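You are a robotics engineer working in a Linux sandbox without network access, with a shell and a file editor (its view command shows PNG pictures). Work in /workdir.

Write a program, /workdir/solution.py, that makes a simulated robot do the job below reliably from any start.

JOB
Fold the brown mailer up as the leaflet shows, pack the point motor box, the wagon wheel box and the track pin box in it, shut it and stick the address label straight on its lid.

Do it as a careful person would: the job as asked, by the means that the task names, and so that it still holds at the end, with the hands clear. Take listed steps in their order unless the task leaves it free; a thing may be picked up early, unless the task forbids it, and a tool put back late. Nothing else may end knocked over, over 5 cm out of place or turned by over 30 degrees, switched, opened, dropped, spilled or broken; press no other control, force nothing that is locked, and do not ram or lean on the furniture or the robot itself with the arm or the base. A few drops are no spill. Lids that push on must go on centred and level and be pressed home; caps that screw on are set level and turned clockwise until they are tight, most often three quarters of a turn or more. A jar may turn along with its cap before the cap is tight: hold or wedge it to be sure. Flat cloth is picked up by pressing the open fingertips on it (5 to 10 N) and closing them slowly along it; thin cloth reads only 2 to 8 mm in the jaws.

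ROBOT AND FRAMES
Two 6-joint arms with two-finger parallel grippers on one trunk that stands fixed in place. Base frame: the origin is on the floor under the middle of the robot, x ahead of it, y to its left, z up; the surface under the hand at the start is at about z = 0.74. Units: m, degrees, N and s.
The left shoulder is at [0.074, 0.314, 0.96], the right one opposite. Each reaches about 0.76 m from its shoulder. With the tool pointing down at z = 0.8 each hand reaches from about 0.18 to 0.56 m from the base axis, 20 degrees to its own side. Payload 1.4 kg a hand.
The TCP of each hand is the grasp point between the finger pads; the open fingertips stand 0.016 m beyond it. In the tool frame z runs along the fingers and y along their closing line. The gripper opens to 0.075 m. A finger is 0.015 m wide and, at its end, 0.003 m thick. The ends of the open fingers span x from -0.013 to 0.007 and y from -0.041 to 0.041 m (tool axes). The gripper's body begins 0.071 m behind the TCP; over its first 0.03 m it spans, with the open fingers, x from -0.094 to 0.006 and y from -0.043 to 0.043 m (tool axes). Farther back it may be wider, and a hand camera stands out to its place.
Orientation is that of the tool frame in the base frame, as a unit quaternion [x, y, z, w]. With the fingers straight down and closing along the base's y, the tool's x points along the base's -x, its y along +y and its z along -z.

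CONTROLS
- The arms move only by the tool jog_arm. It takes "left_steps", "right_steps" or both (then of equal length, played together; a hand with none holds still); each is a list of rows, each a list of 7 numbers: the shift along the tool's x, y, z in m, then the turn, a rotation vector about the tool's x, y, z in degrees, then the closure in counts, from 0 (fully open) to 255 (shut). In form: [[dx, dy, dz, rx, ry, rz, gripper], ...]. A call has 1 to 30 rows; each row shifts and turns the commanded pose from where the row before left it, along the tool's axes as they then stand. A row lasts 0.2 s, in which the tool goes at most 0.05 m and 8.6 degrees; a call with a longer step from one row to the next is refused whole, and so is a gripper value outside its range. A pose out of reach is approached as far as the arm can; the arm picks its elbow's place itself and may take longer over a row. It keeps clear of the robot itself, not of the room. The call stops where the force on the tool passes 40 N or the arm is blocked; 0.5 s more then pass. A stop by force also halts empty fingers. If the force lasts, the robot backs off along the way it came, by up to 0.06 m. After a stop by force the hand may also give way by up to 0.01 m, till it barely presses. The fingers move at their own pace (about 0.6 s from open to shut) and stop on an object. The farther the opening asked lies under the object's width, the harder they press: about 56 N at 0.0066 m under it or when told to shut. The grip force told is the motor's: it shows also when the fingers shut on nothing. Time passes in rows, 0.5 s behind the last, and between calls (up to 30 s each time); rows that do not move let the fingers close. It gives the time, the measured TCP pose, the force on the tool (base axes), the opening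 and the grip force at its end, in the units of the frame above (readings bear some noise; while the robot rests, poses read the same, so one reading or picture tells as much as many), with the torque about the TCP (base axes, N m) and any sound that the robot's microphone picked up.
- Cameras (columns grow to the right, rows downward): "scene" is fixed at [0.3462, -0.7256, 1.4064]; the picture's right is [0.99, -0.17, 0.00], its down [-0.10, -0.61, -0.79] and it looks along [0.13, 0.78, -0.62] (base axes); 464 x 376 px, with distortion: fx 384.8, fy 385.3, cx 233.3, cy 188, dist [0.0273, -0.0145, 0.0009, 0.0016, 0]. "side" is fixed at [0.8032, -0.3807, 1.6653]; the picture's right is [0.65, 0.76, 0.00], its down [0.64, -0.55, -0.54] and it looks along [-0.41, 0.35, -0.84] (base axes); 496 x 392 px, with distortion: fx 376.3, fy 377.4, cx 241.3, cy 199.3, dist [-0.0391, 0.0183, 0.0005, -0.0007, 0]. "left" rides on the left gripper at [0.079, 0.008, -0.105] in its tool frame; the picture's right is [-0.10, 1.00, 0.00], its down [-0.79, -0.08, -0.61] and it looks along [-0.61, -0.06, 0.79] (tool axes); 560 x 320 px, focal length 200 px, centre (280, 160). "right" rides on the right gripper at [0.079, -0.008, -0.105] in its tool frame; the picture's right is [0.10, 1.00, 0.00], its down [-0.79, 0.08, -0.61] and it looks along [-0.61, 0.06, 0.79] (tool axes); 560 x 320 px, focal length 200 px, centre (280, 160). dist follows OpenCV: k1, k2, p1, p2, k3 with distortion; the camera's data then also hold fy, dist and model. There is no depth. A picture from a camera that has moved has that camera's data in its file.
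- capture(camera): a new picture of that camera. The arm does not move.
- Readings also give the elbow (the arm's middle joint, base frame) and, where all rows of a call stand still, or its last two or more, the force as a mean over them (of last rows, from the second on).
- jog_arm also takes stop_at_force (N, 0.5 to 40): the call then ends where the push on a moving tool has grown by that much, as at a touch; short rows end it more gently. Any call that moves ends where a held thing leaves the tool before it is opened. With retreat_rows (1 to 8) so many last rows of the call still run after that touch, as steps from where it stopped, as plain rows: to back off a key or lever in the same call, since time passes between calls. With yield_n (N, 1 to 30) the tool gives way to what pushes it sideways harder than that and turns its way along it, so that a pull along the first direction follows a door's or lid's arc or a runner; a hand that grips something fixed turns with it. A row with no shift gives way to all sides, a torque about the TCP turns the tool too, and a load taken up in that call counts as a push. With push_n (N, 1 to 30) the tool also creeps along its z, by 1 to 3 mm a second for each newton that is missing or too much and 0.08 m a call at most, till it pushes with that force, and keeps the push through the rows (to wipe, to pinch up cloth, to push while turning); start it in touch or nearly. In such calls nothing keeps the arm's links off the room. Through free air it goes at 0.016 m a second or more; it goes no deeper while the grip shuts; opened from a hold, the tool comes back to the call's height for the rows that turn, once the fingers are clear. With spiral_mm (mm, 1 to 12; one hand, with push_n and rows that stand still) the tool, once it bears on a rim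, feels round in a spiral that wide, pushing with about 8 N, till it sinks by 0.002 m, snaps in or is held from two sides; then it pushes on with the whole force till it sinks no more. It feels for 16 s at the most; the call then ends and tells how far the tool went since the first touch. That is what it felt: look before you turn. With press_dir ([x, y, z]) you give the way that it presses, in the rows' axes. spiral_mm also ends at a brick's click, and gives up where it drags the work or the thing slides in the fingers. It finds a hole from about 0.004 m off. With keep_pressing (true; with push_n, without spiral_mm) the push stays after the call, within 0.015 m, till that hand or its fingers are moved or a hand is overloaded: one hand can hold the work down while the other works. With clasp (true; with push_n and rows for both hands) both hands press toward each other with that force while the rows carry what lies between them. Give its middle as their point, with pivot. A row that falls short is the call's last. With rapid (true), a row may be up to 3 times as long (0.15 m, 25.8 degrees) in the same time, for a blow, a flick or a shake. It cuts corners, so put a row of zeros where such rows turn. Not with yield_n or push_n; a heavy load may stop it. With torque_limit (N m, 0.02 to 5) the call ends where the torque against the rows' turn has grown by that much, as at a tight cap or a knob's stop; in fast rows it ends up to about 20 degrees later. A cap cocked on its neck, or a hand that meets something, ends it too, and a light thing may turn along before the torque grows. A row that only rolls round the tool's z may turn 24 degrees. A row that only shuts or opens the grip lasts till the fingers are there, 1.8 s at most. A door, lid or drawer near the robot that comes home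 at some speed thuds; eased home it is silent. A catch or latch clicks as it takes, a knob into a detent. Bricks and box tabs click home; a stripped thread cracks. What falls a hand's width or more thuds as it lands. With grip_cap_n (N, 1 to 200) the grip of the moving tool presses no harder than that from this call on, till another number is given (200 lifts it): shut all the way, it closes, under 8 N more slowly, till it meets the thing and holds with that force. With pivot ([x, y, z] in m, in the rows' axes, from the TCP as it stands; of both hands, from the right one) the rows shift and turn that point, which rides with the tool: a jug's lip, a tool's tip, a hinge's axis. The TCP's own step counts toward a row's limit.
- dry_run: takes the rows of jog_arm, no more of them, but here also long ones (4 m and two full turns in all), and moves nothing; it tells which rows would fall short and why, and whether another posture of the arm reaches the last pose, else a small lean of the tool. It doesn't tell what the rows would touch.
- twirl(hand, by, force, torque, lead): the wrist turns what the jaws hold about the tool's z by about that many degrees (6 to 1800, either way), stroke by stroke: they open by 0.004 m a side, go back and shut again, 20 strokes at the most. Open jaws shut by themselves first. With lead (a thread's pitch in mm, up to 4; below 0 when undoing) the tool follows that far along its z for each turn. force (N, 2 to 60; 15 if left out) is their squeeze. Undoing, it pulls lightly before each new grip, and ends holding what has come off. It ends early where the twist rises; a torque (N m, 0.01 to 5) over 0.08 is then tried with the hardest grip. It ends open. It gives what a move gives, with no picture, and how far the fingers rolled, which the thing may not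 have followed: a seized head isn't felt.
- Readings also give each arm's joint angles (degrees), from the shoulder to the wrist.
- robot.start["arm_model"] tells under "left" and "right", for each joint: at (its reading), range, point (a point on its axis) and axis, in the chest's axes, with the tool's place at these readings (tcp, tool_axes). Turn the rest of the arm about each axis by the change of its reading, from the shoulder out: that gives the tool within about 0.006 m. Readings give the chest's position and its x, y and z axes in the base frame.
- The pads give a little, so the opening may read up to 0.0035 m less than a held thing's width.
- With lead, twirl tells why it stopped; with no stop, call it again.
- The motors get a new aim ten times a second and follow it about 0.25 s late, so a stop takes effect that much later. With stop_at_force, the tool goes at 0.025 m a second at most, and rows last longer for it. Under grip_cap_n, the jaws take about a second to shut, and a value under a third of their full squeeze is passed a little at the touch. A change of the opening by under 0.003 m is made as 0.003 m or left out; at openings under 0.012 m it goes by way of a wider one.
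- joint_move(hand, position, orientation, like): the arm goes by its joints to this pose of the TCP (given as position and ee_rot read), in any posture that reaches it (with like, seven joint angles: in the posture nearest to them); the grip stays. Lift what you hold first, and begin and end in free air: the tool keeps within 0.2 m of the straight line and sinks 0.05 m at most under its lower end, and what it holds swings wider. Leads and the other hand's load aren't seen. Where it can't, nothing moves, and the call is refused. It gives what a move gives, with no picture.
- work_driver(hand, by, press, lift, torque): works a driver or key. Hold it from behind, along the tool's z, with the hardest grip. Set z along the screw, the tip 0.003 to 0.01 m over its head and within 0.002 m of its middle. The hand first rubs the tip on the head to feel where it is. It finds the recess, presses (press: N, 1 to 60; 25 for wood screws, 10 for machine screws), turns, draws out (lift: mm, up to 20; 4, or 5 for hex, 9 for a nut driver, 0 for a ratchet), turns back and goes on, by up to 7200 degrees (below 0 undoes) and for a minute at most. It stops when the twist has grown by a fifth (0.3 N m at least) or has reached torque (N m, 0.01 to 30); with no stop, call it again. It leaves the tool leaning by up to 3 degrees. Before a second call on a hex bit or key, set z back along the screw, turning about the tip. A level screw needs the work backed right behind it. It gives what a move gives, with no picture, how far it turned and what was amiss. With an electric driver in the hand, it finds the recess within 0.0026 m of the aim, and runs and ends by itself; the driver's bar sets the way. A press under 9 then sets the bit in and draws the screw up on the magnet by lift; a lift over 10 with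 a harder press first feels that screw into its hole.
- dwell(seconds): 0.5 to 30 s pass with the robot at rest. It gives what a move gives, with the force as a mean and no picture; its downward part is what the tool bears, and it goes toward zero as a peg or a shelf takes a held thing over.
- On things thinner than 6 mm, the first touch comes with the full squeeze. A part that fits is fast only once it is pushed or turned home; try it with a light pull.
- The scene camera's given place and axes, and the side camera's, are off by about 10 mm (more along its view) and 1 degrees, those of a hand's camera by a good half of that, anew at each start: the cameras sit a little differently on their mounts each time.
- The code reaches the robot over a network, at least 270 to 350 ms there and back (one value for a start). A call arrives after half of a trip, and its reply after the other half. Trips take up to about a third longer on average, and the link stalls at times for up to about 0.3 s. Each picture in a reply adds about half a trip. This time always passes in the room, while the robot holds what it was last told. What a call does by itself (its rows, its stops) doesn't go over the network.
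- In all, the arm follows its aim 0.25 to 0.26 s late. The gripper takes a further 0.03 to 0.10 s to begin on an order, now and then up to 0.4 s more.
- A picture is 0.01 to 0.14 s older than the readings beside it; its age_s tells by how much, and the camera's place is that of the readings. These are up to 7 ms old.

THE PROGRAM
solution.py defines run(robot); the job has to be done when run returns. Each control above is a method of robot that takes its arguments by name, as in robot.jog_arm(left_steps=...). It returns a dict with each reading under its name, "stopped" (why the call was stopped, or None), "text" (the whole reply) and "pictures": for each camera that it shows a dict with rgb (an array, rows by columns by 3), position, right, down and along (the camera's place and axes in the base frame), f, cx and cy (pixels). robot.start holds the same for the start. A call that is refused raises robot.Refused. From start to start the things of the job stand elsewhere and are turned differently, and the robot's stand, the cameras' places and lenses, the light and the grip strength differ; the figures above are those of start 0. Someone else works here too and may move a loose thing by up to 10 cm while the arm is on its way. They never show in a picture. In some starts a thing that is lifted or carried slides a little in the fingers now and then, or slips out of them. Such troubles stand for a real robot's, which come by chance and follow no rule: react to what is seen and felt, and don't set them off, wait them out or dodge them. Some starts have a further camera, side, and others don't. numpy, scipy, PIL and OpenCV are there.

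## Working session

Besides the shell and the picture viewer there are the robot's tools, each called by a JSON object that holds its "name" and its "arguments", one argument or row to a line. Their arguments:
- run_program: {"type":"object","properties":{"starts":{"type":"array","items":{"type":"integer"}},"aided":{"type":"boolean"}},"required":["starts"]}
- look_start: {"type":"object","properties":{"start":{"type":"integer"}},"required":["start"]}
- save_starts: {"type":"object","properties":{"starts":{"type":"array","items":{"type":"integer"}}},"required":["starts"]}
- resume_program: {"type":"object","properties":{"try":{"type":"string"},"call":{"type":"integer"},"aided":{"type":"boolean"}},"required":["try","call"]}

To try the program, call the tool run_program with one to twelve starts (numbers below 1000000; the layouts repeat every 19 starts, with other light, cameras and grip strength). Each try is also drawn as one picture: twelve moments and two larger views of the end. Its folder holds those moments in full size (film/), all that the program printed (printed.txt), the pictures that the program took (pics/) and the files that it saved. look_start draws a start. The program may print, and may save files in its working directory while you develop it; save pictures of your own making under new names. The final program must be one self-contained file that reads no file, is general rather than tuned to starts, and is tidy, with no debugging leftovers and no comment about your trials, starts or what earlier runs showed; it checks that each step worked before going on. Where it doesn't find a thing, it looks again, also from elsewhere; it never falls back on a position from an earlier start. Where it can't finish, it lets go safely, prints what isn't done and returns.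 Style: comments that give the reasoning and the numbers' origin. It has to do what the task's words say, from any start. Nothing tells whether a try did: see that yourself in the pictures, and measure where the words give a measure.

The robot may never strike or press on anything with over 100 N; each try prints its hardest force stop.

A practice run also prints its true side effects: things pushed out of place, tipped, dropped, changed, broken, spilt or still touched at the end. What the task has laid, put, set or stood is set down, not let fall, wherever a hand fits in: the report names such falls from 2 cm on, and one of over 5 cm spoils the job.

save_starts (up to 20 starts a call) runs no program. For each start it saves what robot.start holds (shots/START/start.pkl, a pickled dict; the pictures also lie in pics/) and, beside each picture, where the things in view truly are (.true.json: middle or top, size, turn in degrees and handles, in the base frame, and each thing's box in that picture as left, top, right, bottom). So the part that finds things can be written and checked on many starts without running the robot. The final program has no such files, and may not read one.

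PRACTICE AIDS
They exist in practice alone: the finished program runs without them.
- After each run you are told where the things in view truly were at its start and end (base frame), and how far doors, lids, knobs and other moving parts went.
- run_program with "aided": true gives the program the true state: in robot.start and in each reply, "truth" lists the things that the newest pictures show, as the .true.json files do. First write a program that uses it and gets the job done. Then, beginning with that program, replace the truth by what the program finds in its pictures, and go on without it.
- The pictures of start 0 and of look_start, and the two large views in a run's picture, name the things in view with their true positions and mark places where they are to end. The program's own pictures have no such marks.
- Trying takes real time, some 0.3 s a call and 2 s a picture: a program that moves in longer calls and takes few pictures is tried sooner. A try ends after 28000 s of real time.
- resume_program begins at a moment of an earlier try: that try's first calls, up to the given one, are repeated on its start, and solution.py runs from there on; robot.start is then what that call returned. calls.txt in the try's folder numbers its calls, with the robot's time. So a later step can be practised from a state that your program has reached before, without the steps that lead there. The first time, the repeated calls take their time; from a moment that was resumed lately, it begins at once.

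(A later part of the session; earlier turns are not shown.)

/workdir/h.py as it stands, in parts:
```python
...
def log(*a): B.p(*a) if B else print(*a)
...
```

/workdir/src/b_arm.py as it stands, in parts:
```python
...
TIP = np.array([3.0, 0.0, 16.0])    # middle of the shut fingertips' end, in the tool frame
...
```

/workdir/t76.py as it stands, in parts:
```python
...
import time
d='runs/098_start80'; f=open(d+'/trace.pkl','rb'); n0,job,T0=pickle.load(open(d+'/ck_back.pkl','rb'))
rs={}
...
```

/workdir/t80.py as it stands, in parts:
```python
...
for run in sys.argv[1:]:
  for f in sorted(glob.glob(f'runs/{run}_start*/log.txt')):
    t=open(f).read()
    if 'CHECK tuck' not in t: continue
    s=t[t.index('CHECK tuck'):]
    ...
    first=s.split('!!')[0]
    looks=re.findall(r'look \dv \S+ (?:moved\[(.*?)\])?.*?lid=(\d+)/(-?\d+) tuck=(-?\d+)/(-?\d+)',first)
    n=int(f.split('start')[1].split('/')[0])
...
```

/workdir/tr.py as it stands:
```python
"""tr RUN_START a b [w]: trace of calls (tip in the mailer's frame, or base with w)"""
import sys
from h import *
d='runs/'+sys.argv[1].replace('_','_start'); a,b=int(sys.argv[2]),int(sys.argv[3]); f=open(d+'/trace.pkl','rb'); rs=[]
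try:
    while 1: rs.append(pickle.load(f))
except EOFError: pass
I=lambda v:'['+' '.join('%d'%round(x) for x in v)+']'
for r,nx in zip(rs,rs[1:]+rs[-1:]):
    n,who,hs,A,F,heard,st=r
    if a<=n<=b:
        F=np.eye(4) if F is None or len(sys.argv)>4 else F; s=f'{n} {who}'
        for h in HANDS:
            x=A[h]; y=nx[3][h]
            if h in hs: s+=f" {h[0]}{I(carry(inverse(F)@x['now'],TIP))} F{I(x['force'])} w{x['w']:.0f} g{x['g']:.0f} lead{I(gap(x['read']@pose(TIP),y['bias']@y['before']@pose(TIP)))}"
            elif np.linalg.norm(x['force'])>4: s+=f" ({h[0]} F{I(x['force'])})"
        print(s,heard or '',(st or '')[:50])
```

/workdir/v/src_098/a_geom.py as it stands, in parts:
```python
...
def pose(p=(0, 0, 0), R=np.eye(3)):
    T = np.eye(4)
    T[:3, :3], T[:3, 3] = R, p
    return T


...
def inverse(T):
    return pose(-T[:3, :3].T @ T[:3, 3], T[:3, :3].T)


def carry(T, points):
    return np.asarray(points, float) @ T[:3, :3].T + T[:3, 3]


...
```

View /workdir/v/a.png

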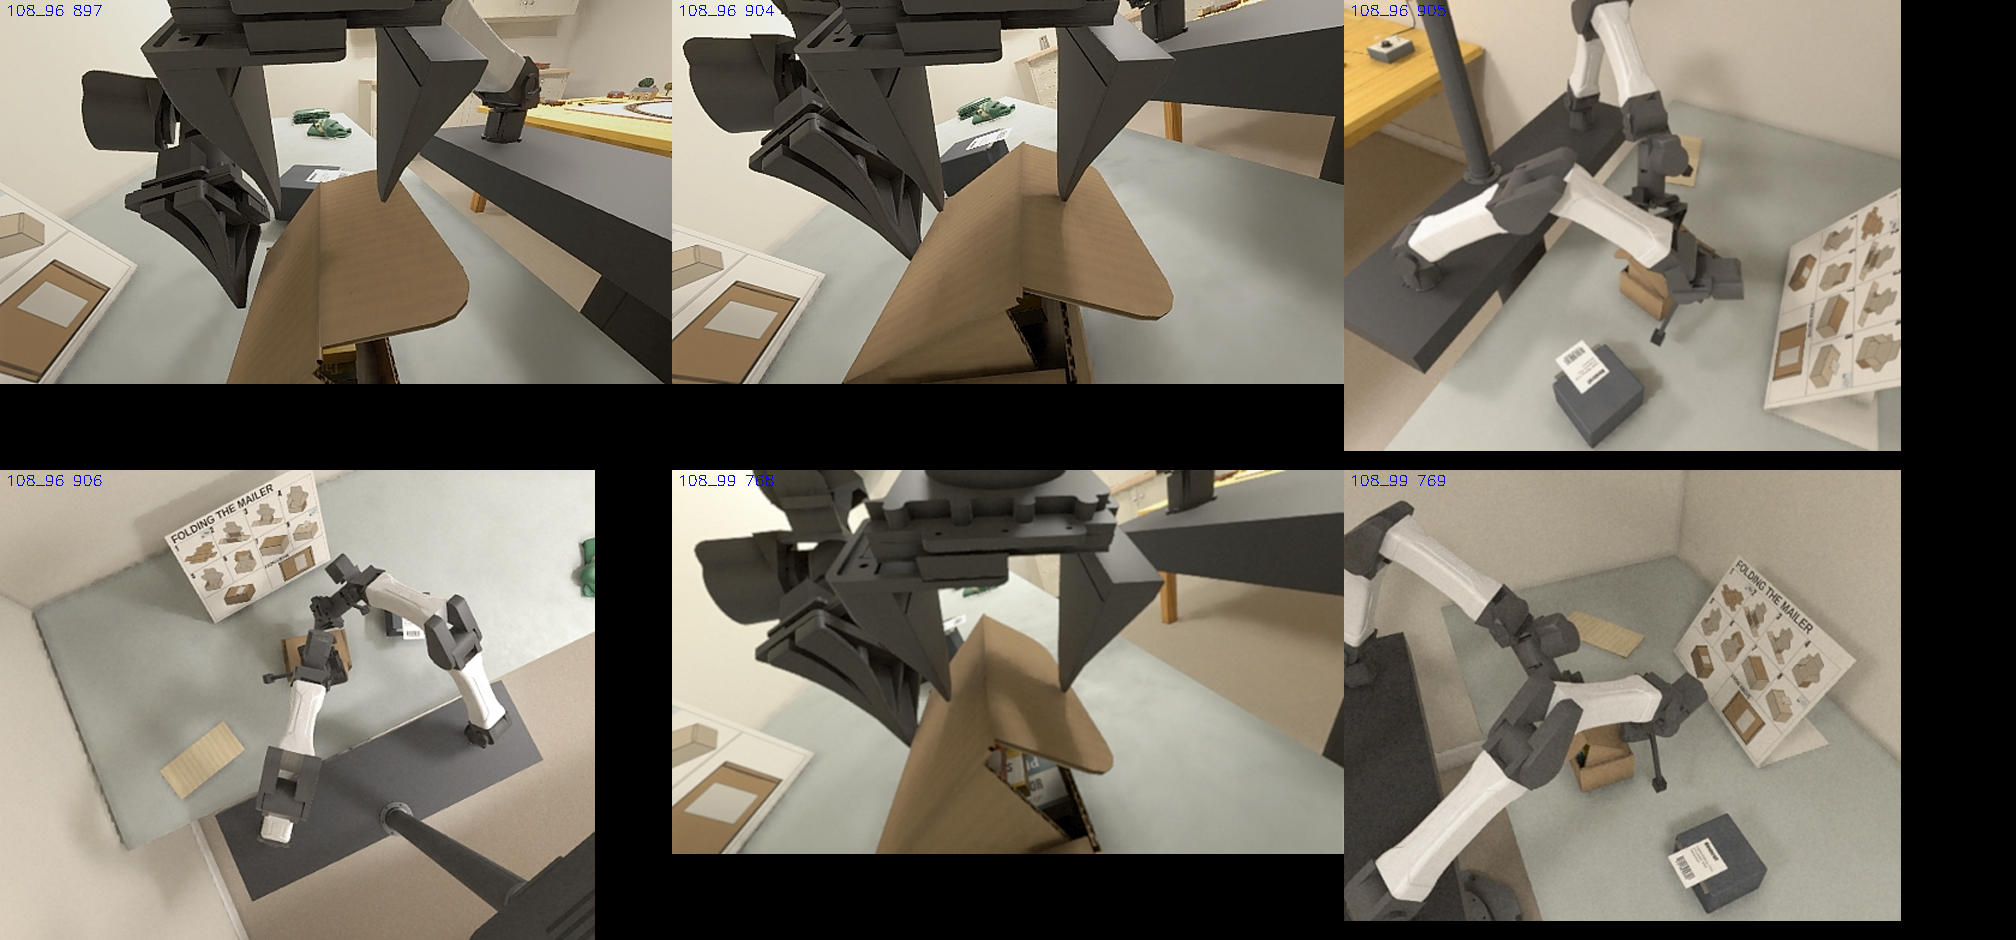

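```bash
cd /workdir; diff v/src_098/j_close.py src/j_close.py; diff v/src_098/b_arm.py src/b_arm.py; diff v/src_098/f_job.py src/f_job.py; grep -n "^CORNER\|^HALF_X\|^WALL\|^CARD\|^TOP\|^LID\b\|HALF_X, " src/*.py
```

```text
67a68
>         """The hand leans far to its own side, which keeps the elbow bent."""
69c70
<         return job.frame @ tool(point, (0, 30), 90, CORNER + (0, 2, 0))
---
>         return job.frame @ tool(point, (0, 42), 90, CORNER + (0, 2, 0))
219c219
<     return 1000 * max(map(float, re.findall(r"short by ([\d.]+) m", str(note))), default=1)
---
>     return 1000 * max(map(float, re.findall(r"short by ([\d.]+) m", note)), default=1)
272c272,275
<         stopped, done = reply["stopped"] or next((k for k in reply if "out of reach" in k), None), min(count, 30)
---
>         short = None if reply["stopped"] else next((f"{k}: {reply[k]}" for k in reply if "out of reach" in k), None)
>         stopped = reply["stopped"] or short
>         row = re.search(r"row (\d+)", stopped or "")    # the call ends with a row that is stopped or falls short
>         done = min(int(row[1]) if row else 30, count)
274a278
>             before = path[done - 2][0] if done > 1 else arm.aim_q
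275a280,282
>             if short and short.startswith(hand):
>                 step = np.linalg.norm(gap(arm.chain(before)[0], arm.chain(arm.aim_q)[0])[:3])
>                 arm.aim_q = arm.aim_q + (before - arm.aim_q) * min(shortfall(short) / max(step, 0.1), 1)
279,283c286,287
<             elif stopped and hand in stopped and shortfall(reply[stopped]) > 3:
<                 arm.recount(arm.read, arm.q)
<         if stopped and not reply["stopped"]:
<             # The plans stay within the joints' ranges, so falling short is mostly a matter of some mm.
<             stopped = None if "at its end" in str(reply[stopped]) or shortfall(reply[stopped]) < 9 else stopped
---
>         if short and ("at its end" in short or shortfall(short) < 9):
>             stopped = None      # the plans stay within the joints' ranges, so this is a matter of some mm
285,288c289
<             # Card that has brushed both pads counts as held, so this stop is a false alarm.
<             done, stopped = int(re.search(r"row (\d+)", stopped)[1]) - 1, None
<             paths = {hand: self.thin(self.arms[hand], path[done:done + 1]) + path[done + 1:] for hand, path in paths.items()}
<             done = 0
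---
>             done, stopped = done - 1, None      # a false alarm: card that has brushed both pads counts as held
293c294,295
<         return self.play({hand: path[done:] for hand, path in paths.items()}, may_stop, **options)
---
>         rest = {hand: self.thin(self.arms[hand], path[done:done + 1]) + path[done + 1:] for hand, path in paths.items()}
>         return self.play(rest, may_stop, **options)
126c126,127
<                 way = route(arm, goal, max(opening, arm.grip), self.world(), Posture(self.arms[other]), guard)
---
>                 ways = (route(arm, goal, opening, self.world(), Posture(self.arms[other]), guard, keep) for keep in (18, 9)[:1 + stays])
>                 way = next(filter(None, ways), None)
244a246,247
>             if self.arms[hand].now()[2, 3] < here[2, 3] + 5:
>                 raise Trouble(f"the {hand} hand cannot rise")
src/c_mailer.py:7:CARD = 3.0
src/c_mailer.py:8:HALF_X, HALF_Y = 56.5, 93.3         # the floor, crease to crease
src/c_mailer.py:9:WALL = 73.2                         # height of a wall, crease to crease
src/c_mailer.py:11:TOP = 76.0                          # height of the shut lid's upper face
src/c_mailer.py:25:    panels = {"floor": (None, (HALF_X, 0, 0), (0, 1, 0), mirrored([(-HALF_X, HALF_Y), (HALF_X, HALF_Y)])),
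src/c_mailer.py:26:              "front": ("floor", (-HALF_X, 0, mid), (0, 1, 0), mirrored([(-129.1, EAR_Y), (-HALF_X, EAR_Y)])),
src/c_mailer.py:27:              "back": (None, (HALF_X, 0, mid), (0, -1, 0), mirrored([(HALF_X, EAR_Y), (back, EAR_Y)])),
src/g_tray.py:261:    stand_up(job, Flap(job, "front", hand, -HALF_X, 35 * k, -90 * k, -k, 72.6), 55, 35,
src/g_tray.py:263:    stand_up(job, Flap(job, "front", hand, -HALF_X, -20 * k, -90 * k, -k, 72.6), 88.5, 86.5, ears,
src/i_pack.py:5:CORNER = np.array([8.0, 0.0, 16.0])     # the fingertip's lowest corner when the hand is pitched forward
```

```bash
cd /workdir; cat > t81.py <<'EOF'
import re,glob,sys
from h import *
I=lambda v:'['+' '.join('%d'%round(x) for x in v)+']'
for run in sys.argv[1:]:
  for d in sorted(glob.glob(f'runs/{run}_start*')):
    try: f=open(d+'/trace.pkl','rb')
    except: continue
    rs=[]
    try:
        while 1: rs.append(pickle.load(f))
    except EOFError: pass
    t=open(d+'/log.txt').read()
    if 'CHECK tuck' not in t: continue
    s=re.sub(r'  +',' ',t[t.index('CHECK tuck'):]); n0=int(s.split()[2])
    l=re.search(r'look \dv \S+ (?:moved\[(.*?)\])?.*?lid=(\d+)/(-?\d+) tuck=(-?\d+)/(-?\d+)',s)
    out=[];k=0
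    for r,nx in zip(rs,rs[1:]):
        n,who,hs,A,F,heard,st=r
        if n>n0 and who.startswith('tuck_in') and k<3:
            k+=1; x=A['right']; y=nx[3]['right']
            out.append(f"r{I(carry(inverse(F)@x['now'],TIP))} F{I(x['force'])} ld{I(gap(x['read']@pose(TIP),y['bias']@y['before']@pose(TIP))[:3])} e{x['q'][2]:.0f}")
    print(d[5:].replace('start',''),*out,'|',l[3],l[5],l[1] and l[1].split()[-1])
EOF
python3 t81.py 095 098 108
```

```text
095_57 r[58 -19 67] F[-2 -1 0] ld[-1 7 0] e63 r[60 -16 67] F[0 0 0] ld[-1 6 -1] e63 r[62 -17 68] F[1 -1 0] ld[-5 6 -1] e63 | 55 82 None
095_58 r[59 -17 68] F[4 0 -1] ld[-2 3 3] e57 r[66 -14 68] F[2 0 0] ld[-2 3 3] e57 r[66 -14 68] F[3 -1 -2] ld[-5 3 4] e57 | 55 82 0.2
095_59 r[65 -17 72] F[-3 -1 0] ld[-8 0 -2] e40 r[95 -3 68] F[0 0 0] ld[-3 2 1] e39 r[85 -5 68] F[-1 -1 0] ld[-3 1 1] e39 | 55 72 0.9
095_60 r[59 -18 69] F[3 0 -1] ld[-1 1 2] e53 r[60 -16 69] F[2 -1 -1] ld[-1 1 2] e53 r[62 -17 69] F[2 -1 0] ld[-5 1 1] e53 | 54 83 None
095_61 r[59 -19 64] F[2 0 0] ld[1 0 -2] e56 r[60 -17 65] F[2 0 0] ld[0 -1 -3] e56 r[62 -16 65] F[2 -2 0] ld[-3 -1 -3] e56 | 53 84 None
095_64 r[59 -19 66] F[4 0 0] ld[-2 4 4] e54 r[61 -16 66] F[2 0 0] ld[-2 3 4] e54 r[60 -15 67] F[0 -1 -1] ld[-5 3 3] e53 | 53 84 -0.5
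095_67 r[58 -19 67] F[3 0 0] ld[-1 2 3] e48 r[61 -16 67] F[2 0 0] ld[-1 2 2] e48 r[62 -16 68] F[4 -1 0] ld[-4 1 2] e48 | 55 81 None
095_72 r[60 -18 67] F[-1 -1 0] ld[-1 2 3] e49 r[59 -16 68] F[1 0 -1] ld[-2 2 3] e49 r[62 -16 68] F[1 -1 0] ld[-5 2 2] e49 | 54 84 None
095_73 r[60 -18 70] F[-2 -1 0] ld[-1 1 -1] e55 r[59 -17 71] F[1 -1 0] ld[0 0 -1] e55 r[63 -17 71] F[1 -1 0] ld[-4 0 -1] e55 | 56 80 None
095_74 r[60 -19 67] F[-1 -1 0] ld[-3 2 2] e41 r[78 -10 68] F[1 1 0] ld[-1 1 1] e42 r[65 -11 68] F[1 0 -1] ld[-4 1 1] e41 | 55 72 0.5
098_77 r[70 -19 70] F[-3 0 0] ld[-1 0 -2] e49 r[59 -19 68] F[-1 -1 1] ld[-2 0 -1] e57 r[59 -19 68] F[2 -1 0] ld[-2 0 -1] e57 | 53 85 None
098_84 r[69 -17 70] F[0 0 0] ld[0 1 -2] e45 r[57 -17 68] F[-4 0 1] ld[-1 1 0] e52 r[58 -17 68] F[-1 -2 0] ld[-1 1 0] e52 | 55 82 None
098_85 r[68 -18 68] F[2 0 0] ld[1 -1 -3] e70 r[58 -18 66] F[3 0 0] ld[-2 -1 -2] e75 r[58 -18 66] F[3 -1 -1] ld[-2 0 -1] e75 | 52 86 None
098_87 r[72 -17 73] F[0 0 1] ld[0 -1 -2] e40 r[60 -17 69] F[4 1 -1] ld[0 0 2] e51 r[60 -17 69] F[0 -1 -1] ld[0 0 2] e51 | 55 82 None
098_88 r[71 -17 73] F[0 0 0] ld[0 -1 -4] e43 r[59 -17 70] F[4 -1 0] ld[-1 -1 0] e51 r[60 -18 70] F[-1 -1 -1] ld[-2 0 0] e51 | 54 84 -0.2
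098_89 r[70 -17 72] F[0 0 0] ld[0 1 -2] e50 r[59 -17 68] F[3 0 0] ld[-1 1 2] e58 r[59 -17 68] F[3 0 0] ld[-1 1 2] e58 | 57 80 None
098_90 r[71 -19 68] F[-2 0 0] ld[0 0 -3] e34 r[59 -19 65] F[4 0 1] ld[-1 1 0] e47 r[59 -19 64] F[3 0 0] ld[-1 1 1] e47 | 54 83 None
098_91 r[71 -18 70] F[0 0 1] ld[0 1 -4] e42 r[60 -17 65] F[4 -1 0] ld[-1 0 1] e53 r[60 -17 65] F[2 0 -1] ld[-2 0 1] e53 | 56 82 None
098_92 r[72 -17 74] F[1 0 0] ld[0 0 -2] e50 r[60 -18 69] F[4 0 0] ld[0 1 2] e57 r[60 -18 69] F[3 0 0] ld[0 1 2] e57 | 56 84 None
098_94 r[71 -18 71] F[2 -1 0] ld[1 -1 -2] e36 r[59 -18 68] F[4 0 0] ld[-1 -1 0] e47 r[60 -18 68] F[3 0 -1] ld[-1 -1 0] e47 | 54 84 -1.
108_100 r[68 -17 67] F[-2 0 0] ld[-1 1 0] e49 r[57 -17 65] F[3 1 0] ld[-2 1 3] e57 r[58 -16 65] F[3 0 -1] ld[-3 1 3] e57 | 54 82 None
108_101 r[70 -17 70] F[0 1 0] ld[-2 8 3] e35 r[59 -17 67] F[2 0 -1] ld[-3 8 6] e45 r[59 -17 67] F[3 0 0] ld[-4 8 6] e45 | 57 81 None
108_102 r[67 -19 66] F[-1 0 1] ld[1 -1 0] e22 r[61 -18 69] F[-2 -1 2] ld[-5 -2 -3] e35 r[57 -19 67] F[-1 0 0] ld[-1 -1 -1] e35 | 62 71 -8.5
108_105 r[73 -19 71] F[-2 0 0] ld[2 1 -2] e29 r[60 -19 65] F[-1 0 -1] ld[2 2 4] e43 r[61 -19 66] F[1 0 -1] ld[1 2 3] e42 | 54 81 -0.8
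108_112 r[70 -17 71] F[-1 1 1] ld[1 1 -1] e26 r[57 -18 65] F[2 -1 0] ld[2 1 5] e42 r[59 -17 68] F[0 0 0] ld[-1 1 2] e42 | 58 76 -3.
108_113 r[69 -20 65] F[3 1 -1] ld[2 0 2] e38 r[60 -20 68] F[-2 -1 0] ld[-2 0 -1] e46 r[60 -20 68] F[-1 -1 0] ld[-2 0 -1] e46 | 53 83 -0.7
108_123 r[71 -18 70] F[-2 0 1] ld[0 3 1] e44 r[60 -18 69] F[2 0 0] ld[-2 2 2] e49 r[60 -18 69] F[2 0 0] ld[-2 3 2] e49 | 54 83 None
108_95 r[73 -19 74] F[0 0 0] ld[0 0 -1] e51 r[60 -19 69] F[2 0 0] ld[0 0 4] e59 r[60 -19 69] F[2 0 1] ld[-1 0 4] e59 | 56 80 None
108_96 r[60 -21 60] F[-2 -1 -1] ld[2 1 -2] e30 r[54 -20 66] F[-1 -1 3] ld[-5 0 -6] e57 r[49 -21 62] F[-1 0 1] ld[0 1 -4] e57 | 69 56 -9.9
108_97 r[69 -21 64] F[0 -1 0] ld[2 9 -1] e26 r[62 -18 69] F[-2 -2 1] ld[-4 6 -5] e46 r[58 -19 66] F[-3 -1 0] ld[0 7 -3] e46 | 64 61 -8.
108_98 r[70 -17 68] F[1 0 0] ld[1 5 -2] e49 r[59 -17 67] F[2 0 0] ld[-1 5 -1] e57 r[59 -17 67] F[4 0 0] ld[-1 5 -1] e57 | 55 83 None
108_99 r[71 -19 68] F[-2 0 0] ld[2 -1 2] e53 r[60 -19 65] F[2 1 1] ld[0 -1 5] e61 r[60 -19 65] F[3 0 0] ld[-1 -1 5] e61 | 55 84 None
```

```bash
cd /workdir; cat dr.py; sed -n 120,175p h.py; grep -n "def shift_mailer" -A42 src/g_tray.py
```

```text
import os; os.environ['OPENBLAS_NUM_THREADS']='1'
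from h import *
import multiprocessing as mp
ENDS={'front':89,'back':37,**{f'{h} {e} ear':90 for h in HANDS for e in('front','back')}}
TRAY={**ENDS,'back':90,**side_angles('left',90,180),**side_angles('right',90,180)}
def f(s):
    def body(job):
        first=sys.argv[1].split(',')[0]
        if first!='fold_ends':
            job.expect(ENDS if first=='fold_sides' else TRAY); job.mailer=Mailer(side_station(job,'left',-10) if first=='fold_sides' else job.station((360,0,0),(12,45,7)),job.angles)
            if first in('close','stick_label'):
                for b in job.boxes: b.frame=None
            if first=='stick_label': job.expect({'lid':90,'tuck':90,'left wing':90,'right wing':90}); job.mailer=Mailer(closing_station(job),job.angles)
        for n in sys.argv[1].split(','): getattr(lib,n)(job)
    dry(s,body)
if __name__=='__main__': mp.Pool(2).map(f,[int(x) for x in sys.argv[2:]] or range(19),1)
        with open('trace.pkl','ab') as f: pickle.dump((B.n,B.who[0],B.who[1],a,JOB.mailer and JOB.frame,reply.get('heard'),reply['stopped']),f)
    return r
Rig.note=note
def slid():
    F=B.true_frame(); d=gap(LAST.setdefault('F',F),F)[[0,1,5]]; t=B.T['brown mailer']['tilt']
    if abs(d).max()>1.5: LAST['F']=F; return f'slid{d.round()}'+(f' tilt{t}' if t>1 else '')
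    return f'tilt{t}' if t>1 else ''
SPLIT={}
_go=Rig.go
def go(rig,h,*keys,**k):
    f=sys._getframe(1); n=SPLIT.get(f.f_code.co_name,99)
    for i in range(0,len(keys),n): r=_go(rig,h,*keys[i:i+n],**k)
    return r
Rig.go=go
_touch=Rig.touch
def touch(rig,h,*a,**k):
    e=_touch(rig,h,*a,**k)
    if abs(e)>5: log('   touch',h,e,rig.arms[h].force.round())
    return e
Rig.touch=touch
class DryRobot:
    class Refused(Exception): pass
def dry(s,body,d=None,lim=6):
    """kinematic dry run from a calibrated job"""
    job=pickle.load(open(d,'rb'))[1] if d else layout(s); rig=job.rig; rig.robot=DryRobot; rig.robot.start=pickle.load(open(f'/workdir/shots/{s%19}/start.pkl','rb')); worst={}
    def fake(paths,*a,**k):
        f=sys._getframe(1)
        while f.f_code.co_filename.endswith(('b_arm.py','/h.py')): f=f.f_back
        for i in range(max(map(len,paths.values()))):
            for h,p in paths.items():
                a=rig.arms[h]; a.q,a.grip=p[min(i,len(p)-1)]; a.aim_q=a.q; a.opening=a.opening if a.load else a.grip; a.command=a.read=a.chain(a.q)[0]; a.force=np.zeros(3); a.squeeze=9
            if i%2==0:
              for h in paths:
                for n,v in job.room(h,rig.arms[h].q,rig.arms[h].grip).items():
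                    if n!='fingers table' and n not in FINGERS_ON_CARD and v<lim and not(f.f_code.co_name in('take_box','put_box','peel_label') and n.startswith('fingers')) and not(f.f_code.co_name in('roll_side','seat_wall') and n.split()[-1] in('inner','top','outer')) and not(n in PANELS and h in job.busy and f.f_code.co_qualname.split('.')[0] in('raise_back','slide')): key=f.f_code.co_qualname.split('.<')[0]+':'+h[0]+':'+n; worst[key]=min(v,worst.get(key,99))
    def fsee(first=None,ranges=None,**k):
        creases=ranges or {}
        if sys._getframe(1).f_code.co_name=='drive': L=sys._getframe(1).f_locals; job.mailer=Mailer(between(job.frame,L['target'](),.3*L['share']/(1-.7*L['share'])),job.angles)
        if sys._getframe(1).f_code.co_name=='nip': job.expect({c:8 for c in creases})
        if 'left front ear' in creases and 'right front ear' in creases and job.angles['front']>80: job.expect({'left front ear':-30,'right front ear':-30})
    rig.play=fake; rig.wait=rig.bear=lambda *a,**k:setattr(rig,"clicks",rig.clicks+2); rig.touch=lambda h,T,*a,**k:rig.go(h,T); rig.pinch=lambda h,a,b,**k:rig.grasp(h,a+5 if a>20 else 0); job.see=fsee; job.spot=lambda *a,**k:None; lib.on_feeder=lambda j:sys._getframe(1).f_code.co_name=='act'; lib.label_on_lid=lambda j:j.frame; lib.seen_inside=lambda *a:True; rig.look=lambda c:None; Thing.find=lambda *a,**k:False; out=MARKS; out.clear()
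    try: body(job)
    except Exception as e: out.append(' '.join(traceback.format_exc().split())[-200:] if not isinstance(e,Defeat) else 'DEFEAT '+str(e))
    print(s,' '.join(out),'|',tight(worst,lim),flush=True); return job
def layout(s):
    import lay2; return lay2.make(s)

def pick(robot,cases):
    ck,body=min(cases,key=lambda c:abs((pickle.load(open(c[0],'rb'))[1].rig.reply['t'] if c[0] else 0)-robot.start['t'])); runner(robot,body,ck)
8:def shift_mailer(job, choose, move):
9-    """Bring the mailer to the place that `choose` picks, by the given way of moving it."""
10-    def check():
11-        job.see()
12-        return np.linalg.norm(gap(job.frame, choose()) * (1, 1, 1, 1, 1, 3)) < 9
13-
14-    if choose() is not job.frame:
15-        job.insist("moving the mailer", lambda: move(job, choose()), check)
16-
17-
18-def slide(job, goal):
19-    """Move the blank by fingertips pressed on its side walls, which still lie flat.
20-
21-    A fingertip grips card only a little better than card grips the table. So one hand drives and
22-    presses hard; the other is only a light pivot, for as long as the blank has to turn.
23-    """
24-    spots = {hand: (0, 128 * k, 0) for hand, k in SIDE.items()}
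25-    pivot, driver = sorted(HANDS, key=lambda h: np.linalg.norm(carry(goal, spots[h]) - carry(job.frame, spots[h])))
26-    rig, arm = job.rig, job.arms[driver]
27-
28-    def turned():
29-        return about(carry(job.frame, spots[pivot]), UP, gap(job.frame, goal)[5]) @ job.frame
30-
31-    def press(hand, force, frames):
32-        k = SIDE[hand]
33-        keys = [tool((x, k * 128, 0), (forward, -12 * k), -facing * k)
34-                for x, forward, facing in product((0, 20, -20, 40), (12, 0, -10, 25), (0, 40, 80, 110))]
35-        mailers = [Mailer(frame, job.angles) for frame in frames]
36-        key = job.feasible(hand, [(T, [(raised(m.frame @ T, 16), m) for m in mailers]) for T in keys], 0)
37-        job.approach(hand, lambda: raised(job.frame @ key, 16 + job.tilt(key[0, 3])), 0)
38-        job.press(hand, raised(job.frame @ key, CARD + 1), force)
39-
40-    def drive(target):
41-        """The soft wrist trails by up to 30 mm and digs in or eases off as it does: hence short, watched steps."""
42-        for _ in range(10):
43-            tip = carry(arm.now(), TIP)
44-            on_card = carry(inverse(job.frame), tip)
45-            way = carry(target(), on_card) - tip
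46-            if np.linalg.norm(way) < 4 or not covers(driver + " outer", on_card[None, :2], 3)[0]:
47-                return
48-            share = min(1, 28 / np.linalg.norm(way))
49-            step = share * way + np.clip((arm.force[2] - 14) / 3, -2.5, 5) * UP
50-            stopped = rig.go(driver, pose(step) @ arm.true(arm.aim_q), speed=50, slack=20, may_stop=True)
```

```bash
cd /workdir; cat src/k_label.py src/l_run.py; grep -n "def move_tray" -A32 src/*.py | cut -d- -f3-
```

```text
# ---------------------------------------------------------------- the label

GRIP_X = -28.0      # where the fingertips take the label, from its middle: half-way along its free end
LABEL_GRIP = 0.05, 2.0      # the label reads about 0.3 mm in the jaws, and empty jaws read 0
PLACE = level(0, -20, 0, TOP)       # where the leaflet has it: upright, a little right of the lid's middle


def label_key(frame, x, z, grip):
    """The right hand with its fingertips at (x, z) of a label's frame, diving steeply and skewed in the jaws' plane."""
    dive, skew, camera = grip
    return frame @ pose((x, 0, z), turn((0, dive, 0)) @ turn((0, 0, skew))) @ astride((0, 0, 0), (1, 0, 0), (0, camera, 0))


def peel_label(job):
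    """Pinch the label's free end and draw it up and off; returns the grip."""
    rig, label, arm = job.rig, job.label, job.arms["right"]
    job.spot(label, "right", fixed=True)

    def beside(grip):
        """On the side away from the camera, the fingers neither hide nor shade the label."""
        return label.frame @ pose((0, -45 * grip[2], 0))

    def room(grip):
        return min(job.rating("right", [(label_key(frame, x, z, grip), job.mailer) for x, z in way], opening,
                              ("fingers label", *FINGERS_ON_CARD), 6, 8)
                   for frame, way, opening in ((beside(grip), ((8, 5),), 0), (label.frame, ((-60, 5), (GRIP_X, 3), (-70, 95)), 20),
                                               (job.frame @ PLACE, ((-15, 60), (GRIP_X, 6), (-70, 20)), 6)))

    grips = [(dive, skew, camera) for skew in (0, 12, -12, 24, -24) for dive in (45, 52, 38) for camera in (-1, 1)]
    grip = max(grips, key=lambda grip: room(grip) - abs(grip[1]) / 8)
    B_LOG("    grip", round(room(grip)) - 9 * (grip != (45, 0, -1)), grip)

    def key(x, z):
        return label_key(label.frame, x, z, grip)

    def feeler(z):
        return label_key(beside(grip), 8, z, grip)

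    # One camera judges height poorly, so the fingertips first feel the feeder's top beside the label.
    job.approach("right", lambda: feeler(25), 0, thing=label)
    rig.touch("right", feeler(1.5), force=4)
    rig.go("right", feeler(20), key(-60, 25), (key(-58, 0), 32), slack=12)
    rig.settle("right")
    job.spot(label, "right")
    if np.linalg.norm(gap(arm.now(), key(-58, 0))) > 15:
        raise Trouble("the feeder has been moved")
    rig.go("right", key(-50, 0), key(GRIP_X + 1, 2), speed=40)
    rig.settle("right")
    # The lower finger lifts the free end, which bends at the feeder's edge and draws the hand into line with it.
    # That takes time: jaws that shut at once squeeze the label out.
    for opening in (20, 16, 12, 8, 4, 0):
        rig.grasp("right", opening, may_stop=True)
    rig.pinch("right", *LABEL_GRIP)
    rig.go("right", key(GRIP_X - 4, 14), key(-46, 36), key(-72, 95), speed=40, slack=20)
    rig.pinch("right", *LABEL_GRIP)
    # It hangs from the fingers with its glue bare, and must touch nothing on its way.
    arm.load = Solid([block((GRIP_X - 10, 25), (-34, 34), (-75, 5))]), inverse(label_key(np.eye(4), GRIP_X, 0, grip))
    return grip


def lay_label(job, grip):
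    """The hanging far end touches first; the rest is laid down after it, and held while the fingers slide off the glue."""
    rig = job.rig

    def key(x, z):
        return label_key(job.frame @ PLACE, GRIP_X + x, z, grip)

    # The label hangs some 65 degrees steep from fingers that dive at 45; each degree more brings its end 1 mm nearer.
    lead = grip[0] - 34
    job.approach("right", lambda: key(0, 90), 0)
    job.arms["right"].load = None
    job.busy.add("right")
    rig.go("right", key(lead, 62), speed=40)
    rig.settle("right")
    rig.go("right", *(key(lead * share, z) for share, z in ((1, 42), (0.65, 30), (0.25, 16), (0, 6))), speed=40)
    job.hold("left", [(x, PLACE[1, 3]) for x in (22, 30)], 8, [key(0, 6), key(-21, 5)], z=TOP)
    rig.grasp("right", 6, may_stop=True)
    rig.go("right", key(-9, 5), key(-21, 5), speed=20)
    rig.go("right", key(-43, 20), speed=40)
    job.busy.clear()
    job.lift("left")


def label_on_lid(job):
    """The label's frame if it is seen on the lid, where it is all that is not brown."""
    stuck = Thing("label", [lambda view: -brown(view)], slab_marks(80, 60, 0, (1, 3, 6)), job.label.solid.pieces, TOP, None, [0])
    views = [job.rig.look(camera) for camera in ("right", *job.rig.fixed)]
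    return stuck.frame if stuck.find(views, job.frame @ PLACE) else None


def smooth_label(job):
    """Press it on from the end that sticks to the end that is free; the fingers do not slide, which would ruck it."""
    def key(x, z, pitch):
        return job.frame @ PLACE @ fork((x, 0, z), 0, pitch, 0, CORNER)

    pitch = job.feasible("right", [(p, [(key(x, 12, p), job.mailer) for x in (30, -30)]) for p in (10, 20, 30, 40)], 36)
    job.approach("right", lambda: key(30, 30, pitch), 36)
    job.rig.go("right", key(30, 6, pitch))
    job.rig.touch("right", key(30, 0, pitch), CORNER, 8)
    for before, x in ((30, 15), (15, 0), (0, -15), (-15, -30)):
        pressed = job.arms["right"].pressing(key(x, 0, pitch), -8 * UP)
        job.rig.go("right", key(before, 16, pitch), key(x, 16, pitch), key(x, 1, pitch), pressed, pressed, speed=50)
    job.lift("right")


def stick_label(job):
    peeled = []

    def act():
        if not peeled:
            peeled.append(peel_label(job))
            lay_label(job, peeled[-1])
        smooth_label(job)

    def check():
        job.park("left")
        job.approach("right", lambda: job.frame @ PLACE @ tool((-10, 0, 60), (20, 0)), OPEN)
        place = label_on_lid(job)
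        B_LOG("    label", 0, place is not None and gap(job.frame @ PLACE, place))
        return place is not None

    job.insist("sticking the label on", act, check)
    job.park()
    B_MARK(job, "stuck")


# ---------------------------------------------------------------- the job

STEPS = (("finding the blank", survey), ("folding its ends up", fold_ends), ("rolling its sides in", fold_sides),
         ("packing the boxes", pack), ("shutting the lid", close), ("sticking the label on", stick_label))


def run(robot):
    job = Job(robot)
    for done, (_, step) in enumerate(STEPS):
        try:
            step(job)
        except Exception as why:    # whatever it is, the hands must still let go
            print(f"Given up ({why}). Not done: {', '.join(name for name, _ in STEPS[done:])}.")
            try:
                job.let_go()
            except (Trouble, robot.Refused) as trouble:
                print(f"The hands could not be taken away: {trouble}")
            return
    print("The mailer is folded, packed, shut and labelled.")
src/h_sides.py:115:def move_tray(job, goal):
    grip_wall(job, "left")
    carry_along(job, "left", lambda: wall_key(job, "left"), goal)
    leave_wall(job, "left")


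def hold_back_up(job):
    """Hold the back wall upright to within a degree or so: leaning in, it would bar the inner leaves' way."""
    goal = side_station(job, "left", -10)
    astray, flat = goal is not job.frame, on_leaf("left", job.angles, 0, 0)[2] < 12
    # With its ears in, the blank tips back unless the left hand holds it: by the flat side wall, or by the front wall.
    if astray or not flat:
        grip = take_front(job, "left", goal, 45, (40,))
        if astray:
            carry_along(job, "left", lambda: job.frame @ grip, goal)
    elif "left" not in job.busy:
        job.hold("left", [(0, 130), (-15, 150)], 10, [ear_key(job, job.angles["back"], 0), ear_key(job, 90, 49)], [{}, {"back": 90}])
    key, angle = stroke(job, 91, (110, 28), (49, 46, 52, 55, 43))
    (job.release if job.arms["left"].opening > 0.8 else job.lift)("left")
    for _ in range(3):
        job.see(ranges={"back": (70, 97)}, least=2, doubt=0.8)
        if abs(job.angles["back"] - 89.7) < 1:
            break
        angle += np.clip(89.7 - job.angles["back"], -8, 8)
        job.rig.go("right", raised(key(angle), -1), speed=30, slack=15)
    if abs(job.angles["back"] - 89.7) > 3:
        raise Trouble("the back wall does not stand upright")


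def seat_wall(job, hand, home):
    """Press a side wall down with the palm until `home` says that its tabs are in the floor; that takes 20 to 30 N.

    Only a hard squeeze brings the inner leaf over its slots, and only a light one lets it slide down; so the two take turns.
```

```bash
cd /workdir; ./lg 108_102 tuck last 200 | tail -22; ./lg 108_101 shut last 12; python3 tr.py 108_102 1008 1023; sed -n 1,140p src/d_see.py | grep -n "def " ; grep -n "^def measure" -A62 src/d_see.py
```

```text
CHECK shut 1023 2260s cpu116 [464 -2] -19
 grip 6 (45, 0, -1)
 STOP 1042 stopped in row 1 (right hand): the held thing left the tool; the commanded pose is now the measured one
 STOP 1044 stopped in row 1 (right hand): the held thing left the tool; the commanded pose is now the measured one
[1054] approach 4v 0.54/531 e[2 -1 0] lid=91/67 tuck=90/39
 hold 6 (40, (30, np.float64(-20.0)), 5, 90)
[1063] approach 1v 0.83/102 moved[-1.6 3.1 1.3] e[-1 3 1] lid=91/86 tuck=90/39
[1072] approach 1v 0.80/121 moved[0.3 -2.9 -1 ] e[-1 0 -1] lid=91/76 tuck=90/37
[1089] approach 4v 0.56/389 moved[-2.7 0.7 -0.4] e[-4 1 -1] lid=91/73 tuck=90/34
 label 0 False
[1095] approach 1v 0.73/108 e[-6 1 -1] lid=91/73 tuck=90/34
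[1108] approach 1v 0.62/125 moved[-4.5 2.1 -0.4] e[-10 3 -1] lid=91/73 tuck=90/32
 label 0 False
[1117] approach 1v 0.72/108 moved[-2.5 1.3 0.4] e[-13 5 -1] lid=91/73 tuck=90/32
[1133] approach 4v 0.55/384 moved[-10.8 4.9 -1.5] e[-24 9 -2] lid=91/72 tuck=90/31
[1138] approach 4v 0.53/378 e[-25 11 -2] lid=91/72 tuck=90/31
 label 0 False
[1147] approach 1v 0.72/109 e[-26 10 -2] lid=91/72 tuck=90/31
[1162] approach 4v 0.54/391 moved[-2.6 3.4 -0.2] e[-29 13 -2] lid=91/74 tuck=90/31
 label 0 False
lib.Defeat: sticking the label on

CHECK shut 1005 2223s cpu87 [503 -7] -17
 grip -38 (45, -24, -1)
 !! sticking the label on: the right hand cannot reach [318 -452 840], by 23 mm
 label 0 False
 grip -38 (45, -24, -1)
 !! sticking the label on: the right hand cannot reach [318 -452 840], by 24 mm
 label 0 False
 grip -37 (45, -24, -1)
 !! sticking the label on: the right hand cannot reach [318 -452 840], by 24 mm
 label 0 False
 grip -37 (45, -24, -1)
 !! sticking the label on: the right hand cannot reach [319 -451 840], by 23 mm
1009 tuck_in:172 tuck_in:193 l[-37 3 98] F[-2 0 0] w32 g0 lead[-2 1 -2 0 1 0]  
1014 let_go:263 insist:284 l[-33 2 98] F[2 -1 2] w46 g0 lead[1 1 -2 0 0 0]  
1015 let_go:270 insist:284 l[-33 1 140] F[-1 1 -1] w46 g0 lead[0 1 1 0 0 0]  
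1016 let_go:263 insist:284 r[58 -19 68] F[-2 0 0] w14 g0 lead[-1 -1 0 0 0 0]  
1017 let_go:270 insist:284 r[61 -39 105] F[-1 0 1] w14 g0 lead[1 -1 3 1 0 0]  
1018 travel:133 park:162 l[-251 313 212] F[1 1 1] w46 g0 lead[-1 2 -2 0 0 0]  
1019 travel:133 park:162 r[88 -386 207] F[-2 1 -1] w14 g0 lead[-2 -1 3 -1 0 0]  
5:def covers(name, points, slack=0.3):
12:def rim_points(spacing=5.0):
31:def hangs_on(panel, crease):
42:    def __init__(self, frame, angles=None):
46:    def folded(self, angles):
49:    def panel(self, name):
52:    def hits(self, eye, points):
62:    def outline_in(self, view, panels):
93:def peaks(score):
100:def card_edges(view, mailer, reach, panels):
114:    def colour(offset, spread=(0.0,)):
118:    def tint(c):
139:def fit_mailer(views, mailer, loose, creases=None, shake=None, reaches=(12, 7, 4, 2.5, 2.5), only=WHOLE):
224:def measure(views, mailer, ranges):
225-    """Fit the mailer's place, and the angles of the creases whose ranges are given, parents first.
226-
227-    A fit that only slides downhill takes a wall's foot for its top, so each range is tried from end
228-    to end, once the rest of the mailer has shown exactly how the cameras stand.
229-    """
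230-    views, names = [copy(view) for view in views], list(ranges)
231-    loose = {c: 1.5 for c in CREASES if mailer.panel(c)[2, 2] < 0.999 and c not in ranges}
232-    fit = fit_mailer(views, mailer, (6, 6, 0, 0, 0, 3), loose, only=~moved_by(names))
233-    fit.leads = {}
234-    if not ranges:
235-        return fit
236-    for view, found in zip(views, fit.cameras):
237-        view.pose = found
238-    leads = {}
239-    for i, name in enumerate(names):
240-        panels = moved_by([name]) & ~moved_by(names[i + 1:])
241-        angles = np.arange(ranges[name][0], ranges[name][1] + 0.1, 1 if panels.sum() > 3 or np.ptp(ranges[name]) < 30 else 2)
242-        rest = [blinded(view, fit, ~moved_by(names[i:])) for view in views]
243-        scores = np.array([support(rest, fit.folded(alike(name, a)), panels) for a in angles])
244-        scores += 4 * np.exp(-((angles - mailer.angles[name]) / 8) ** 2)       # where little is seen, the expected angle wins
245-        best = angles[scores.argmax()]
246-        leads[name] = scores.max() - max([0, *scores[abs(angles - best) > 7]])
247-        fit = fit.folded(alike(name, best))
248-    fit = fit_mailer(views, fit, (1, 1, 0, 0, 0, 0.5), {**loose, **dict.fromkeys(names, 3)}, (0.7, 0.2), (4, 2.5, 2.5))
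249-    fit.leads = leads
250-    return fit
251-
252-
253-# ---------------------------------------------------------------- calibration
254-
255-def finger_edges(opening):
256-    """Points on the fingers' outline, its direction there, and the way out in the picture."""
257-    rows = []
258-    for s in (-1, 1):
259-        lines = [(0, 1, 8, 1), (1, 2, 12, 1)] + ([(3, 4, 8, -1)] if opening > 55 else [])
260-        for a, b, count, way in lines:
261-            for t in np.linspace(0.1, 0.85, count):
262-                point = FINGER[a] + (FINGER[b] - FINGER[a]) * t + (0, opening / 2, 0)
263-                rows.append((*point * (1, s, 1), *unit(FINGER[b] - FINGER[a]) * (1, s, 1), way * s, 0))
264-        rows += [(*(FINGER[0] * (1, 0.6, 1) + (0, opening / 2, 0)) * (1, s, 1), 0, 1, 0, 0, -1)] * 2
265-    return np.split(np.array(rows), (3, 6), axis=1)
266-
267-
268-def finger_offset(arm, views):
269-    """How far the camera sits off its told place on the hand, from where it sees the dark fingers."""
270-    lines = []
271-    for view in views:
272-        X, along, way = finger_edges(view.opening)
273-        normal = unit(view.pixels(X + along, arm.lens) - view.pixels(X, arm.lens)) @ [[0, -1], [1, 0]]
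274-        lines.append((view, X, normal * np.sign((normal * way).sum(1))[:, None]))
275-
276-    def contrast(view, uv, normal):
277-        return view.sample(uv + 0.75 * normal)[..., 0] - view.sample(uv - 0.75 * normal)[..., 0]
278-
279-    grid = np.stack(np.meshgrid(*[np.arange(-16.5, 17, 1.5)] * 3), -1).reshape(-1, 3)
280-    score = sum(np.tanh(contrast(v, v.pixels(X - grid[:, None], arm.lens), n) / 20).sum(1) for v, X, n in lines[:3])
281-    offset = grid[score.argmax()]
282-    for reach in (3, 2, 1.5):
283-        steps, rows, misses = np.arange(-reach, reach + 0.01, 0.25), [], []
284-        for view, X, normal in lines:
285-            uv, J = slopes(lambda d: view.pixels(X - d, arm.lens), offset)
286-            at, strength = peaks(contrast(view, uv[:, None] + normal[:, None] * steps[:, None], normal[:, None]))
```

```bash
cd /workdir; ./lg 108_102 tuck shut 200 | tail -8; python3 pv.py 108_102:1020l,1020s,1020d,1020r 4 1; grep -n "^def support" -A16 src/d_see.py; grep -n "^def blinded" -A12 src/d_see.py; sed -n 1,58p src/c_mailer.py
```

```text
[1008] look 4v 0.51/344 e[2 -1 0] lid=81/84 tuck=122/39
 felt 0 81.2 176.8
 steer 0 20.0 [-11.9 -9 -1.6] [68.9 2.7]
[1013] look 4v 0.81/460 moved[-2.9 0.9 0.8] e[2 -1 0] lid=80/79 tuck=37/39
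 felt 0 80.1 -99.2
 !! shutting the lid: the flap's tip does not get inside the front wall
[1023] check 4v 0.57/617 moved[-6.4 1.5 -1.7] e[3 -1 0] lid=93/67 tuck=106/39
CHECK shut 1023 2260s cpu116 [464 -2] -19
215:def support(views, mailer, panels):
216-    """Edges found where these panels have them, less a part of those expected."""
217-    total = 0.0
218-    for view in views:
219-        _, X, seen, normal, expected = card_edges(view, mailer, 3, panels)
220-        total += (1 / (1 + (((seen - view.pixels(X)) * normal).sum(1) / 1.2) ** 2)).sum() - 0.3 * expected
221-    return total
222-
223-
224-def measure(views, mailer, ranges):
225-    """Fit the mailer's place, and the angles of the creases whose ranges are given, parents first.
226-
227-    A fit that only slides downhill takes a wall's foot for its top, so each range is tried from end
228-    to end, once the rest of the mailer has shown exactly how the cameras stand.
229-    """
230-    views, names = [copy(view) for view in views], list(ranges)
231-    loose = {c: 1.5 for c in CREASES if mailer.panel(c)[2, 2] < 0.999 and c not in ranges}
206:def blinded(view, mailer, panels):
207-    """The view with these panels' outline counted as hidden, so that no other panel can claim it."""
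208-    view = copy(view)
209-    view.hidden = view.hidden.copy()
210-    _, _, uv, _, along, _, beyond = mailer.outline_in(view, panels)
211-    cv2.polylines(view.hidden, np.round(np.stack([uv - 2.5 * along, uv + 2.5 * along], 1)[beyond > 6]).astype(np.int32), False, 1, 2)
212-    return view
213-
214-
215-def support(views, mailer, panels):
216-    """Edges found where these panels have them, less a part of those expected."""
217-    total = 0.0
218-    for view in views:


# ---------------------------------------------------------------- the mailer

# The mailer's frame lies on the table under the middle of its floor: x runs from the front wall
# to the lid, y to the left. The blank's measures are taken from pictures of it lying flat.
CARD = 3.0
HALF_X, HALF_Y = 56.5, 93.3         # the floor, crease to crease
WALL = 73.2                         # height of a wall, crease to crease
EAR_Y, LID_Y, LID = 90.0, 82.0, 110.0
TOP = 76.0                          # height of the shut lid's upper face
STRIP, INNER = 6.8, 71.0            # the top and the inner leaf of a side wall


def mirrored(half):
    return half + [(x, -y) for x, y in half[::-1]]


def blank():
    """Panels as name: (parent, point on the crease, crease axis, convex outline), parents first.

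    Floor and back wall share a crease that always lies on the table, so both count their angle from the table.
    """
    mid, back, top = CARD / 2, HALF_X + WALL, HALF_Y + WALL
    panels = {"floor": (None, (HALF_X, 0, 0), (0, 1, 0), mirrored([(-HALF_X, HALF_Y), (HALF_X, HALF_Y)])),
              "front": ("floor", (-HALF_X, 0, mid), (0, 1, 0), mirrored([(-129.1, EAR_Y), (-HALF_X, EAR_Y)])),
              "back": (None, (HALF_X, 0, mid), (0, -1, 0), mirrored([(HALF_X, EAR_Y), (back, EAR_Y)])),
              "lid": ("back", (back, 0, mid), (0, -1, 0), mirrored([(back, LID_Y), (back + LID, LID_Y)])),
              "tuck": ("lid", (back + LID, 0, mid), (0, -1, 0),
                       mirrored([(back + LID, 77.4), (290, 77.4), (302.6, 72.3), (307.9, 59.5)]))}
    ear = [(60.5, EAR_Y), (60.5, 142.1), (111.5, 142.1), (126.3, 118), (127.3, EAR_Y)]
    wing = [(133, LID_Y), (138, 100), (151, 121.5), (165, 134.5), (181, 146), (211, 146), (234, LID_Y)]
    for hand, s in SIDE.items():
        for name, parent, y, outline in (
                ("front ear", "front", EAR_Y, [(-x, y) for x, y in ear]),
                ("back ear", "back", EAR_Y, ear),
                ("outer", "floor", HALF_Y, [(-58, HALF_Y), (-58, top), (58, top), (58, HALF_Y)]),
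                ("top", hand + " outer", top, [(-53, top), (-53, top + STRIP), (53, top + STRIP), (53, top)]),
                ("inner", hand + " top", top + STRIP, [(-52.7, top + STRIP), (-51.8, top + STRIP + INNER),
                                                       (51.8, top + STRIP + INNER), (52.7, top + STRIP)]),
                ("wing", "lid", LID_Y, wing)):
            panels[f"{hand} {name}"] = (parent, (0, s * y, mid), (s, 0, 0), [(a, s * b) for a, b in outline])
    # Outlines run anticlockwise, so that an edge's outward normal lies to its right.
    return {n: (p, np.array(c, float), a,
                cv2.convexHull(np.array(o, np.float32))[:, 0].astype(float)) for n, (p, c, a, o) in panels.items()}


PANELS = blank()
CREASES = list(PANELS)
SLABS = {n: Solid([np.array([(*p, z) for p in panel[3] for z in (0, CARD)])]) for n, panel in PANELS.items()}


def unfold(angles):
    """Pose of every panel in the mailer's frame, from a dict of crease angles (flat where none is given)."""
    poses = {}
    for name, (parent, point, axis, _) in PANELS.items():
        poses[name] = poses.get(parent, np.eye(4)) @ about(point, axis, angles.get(name, 0.0))
    return poses
```

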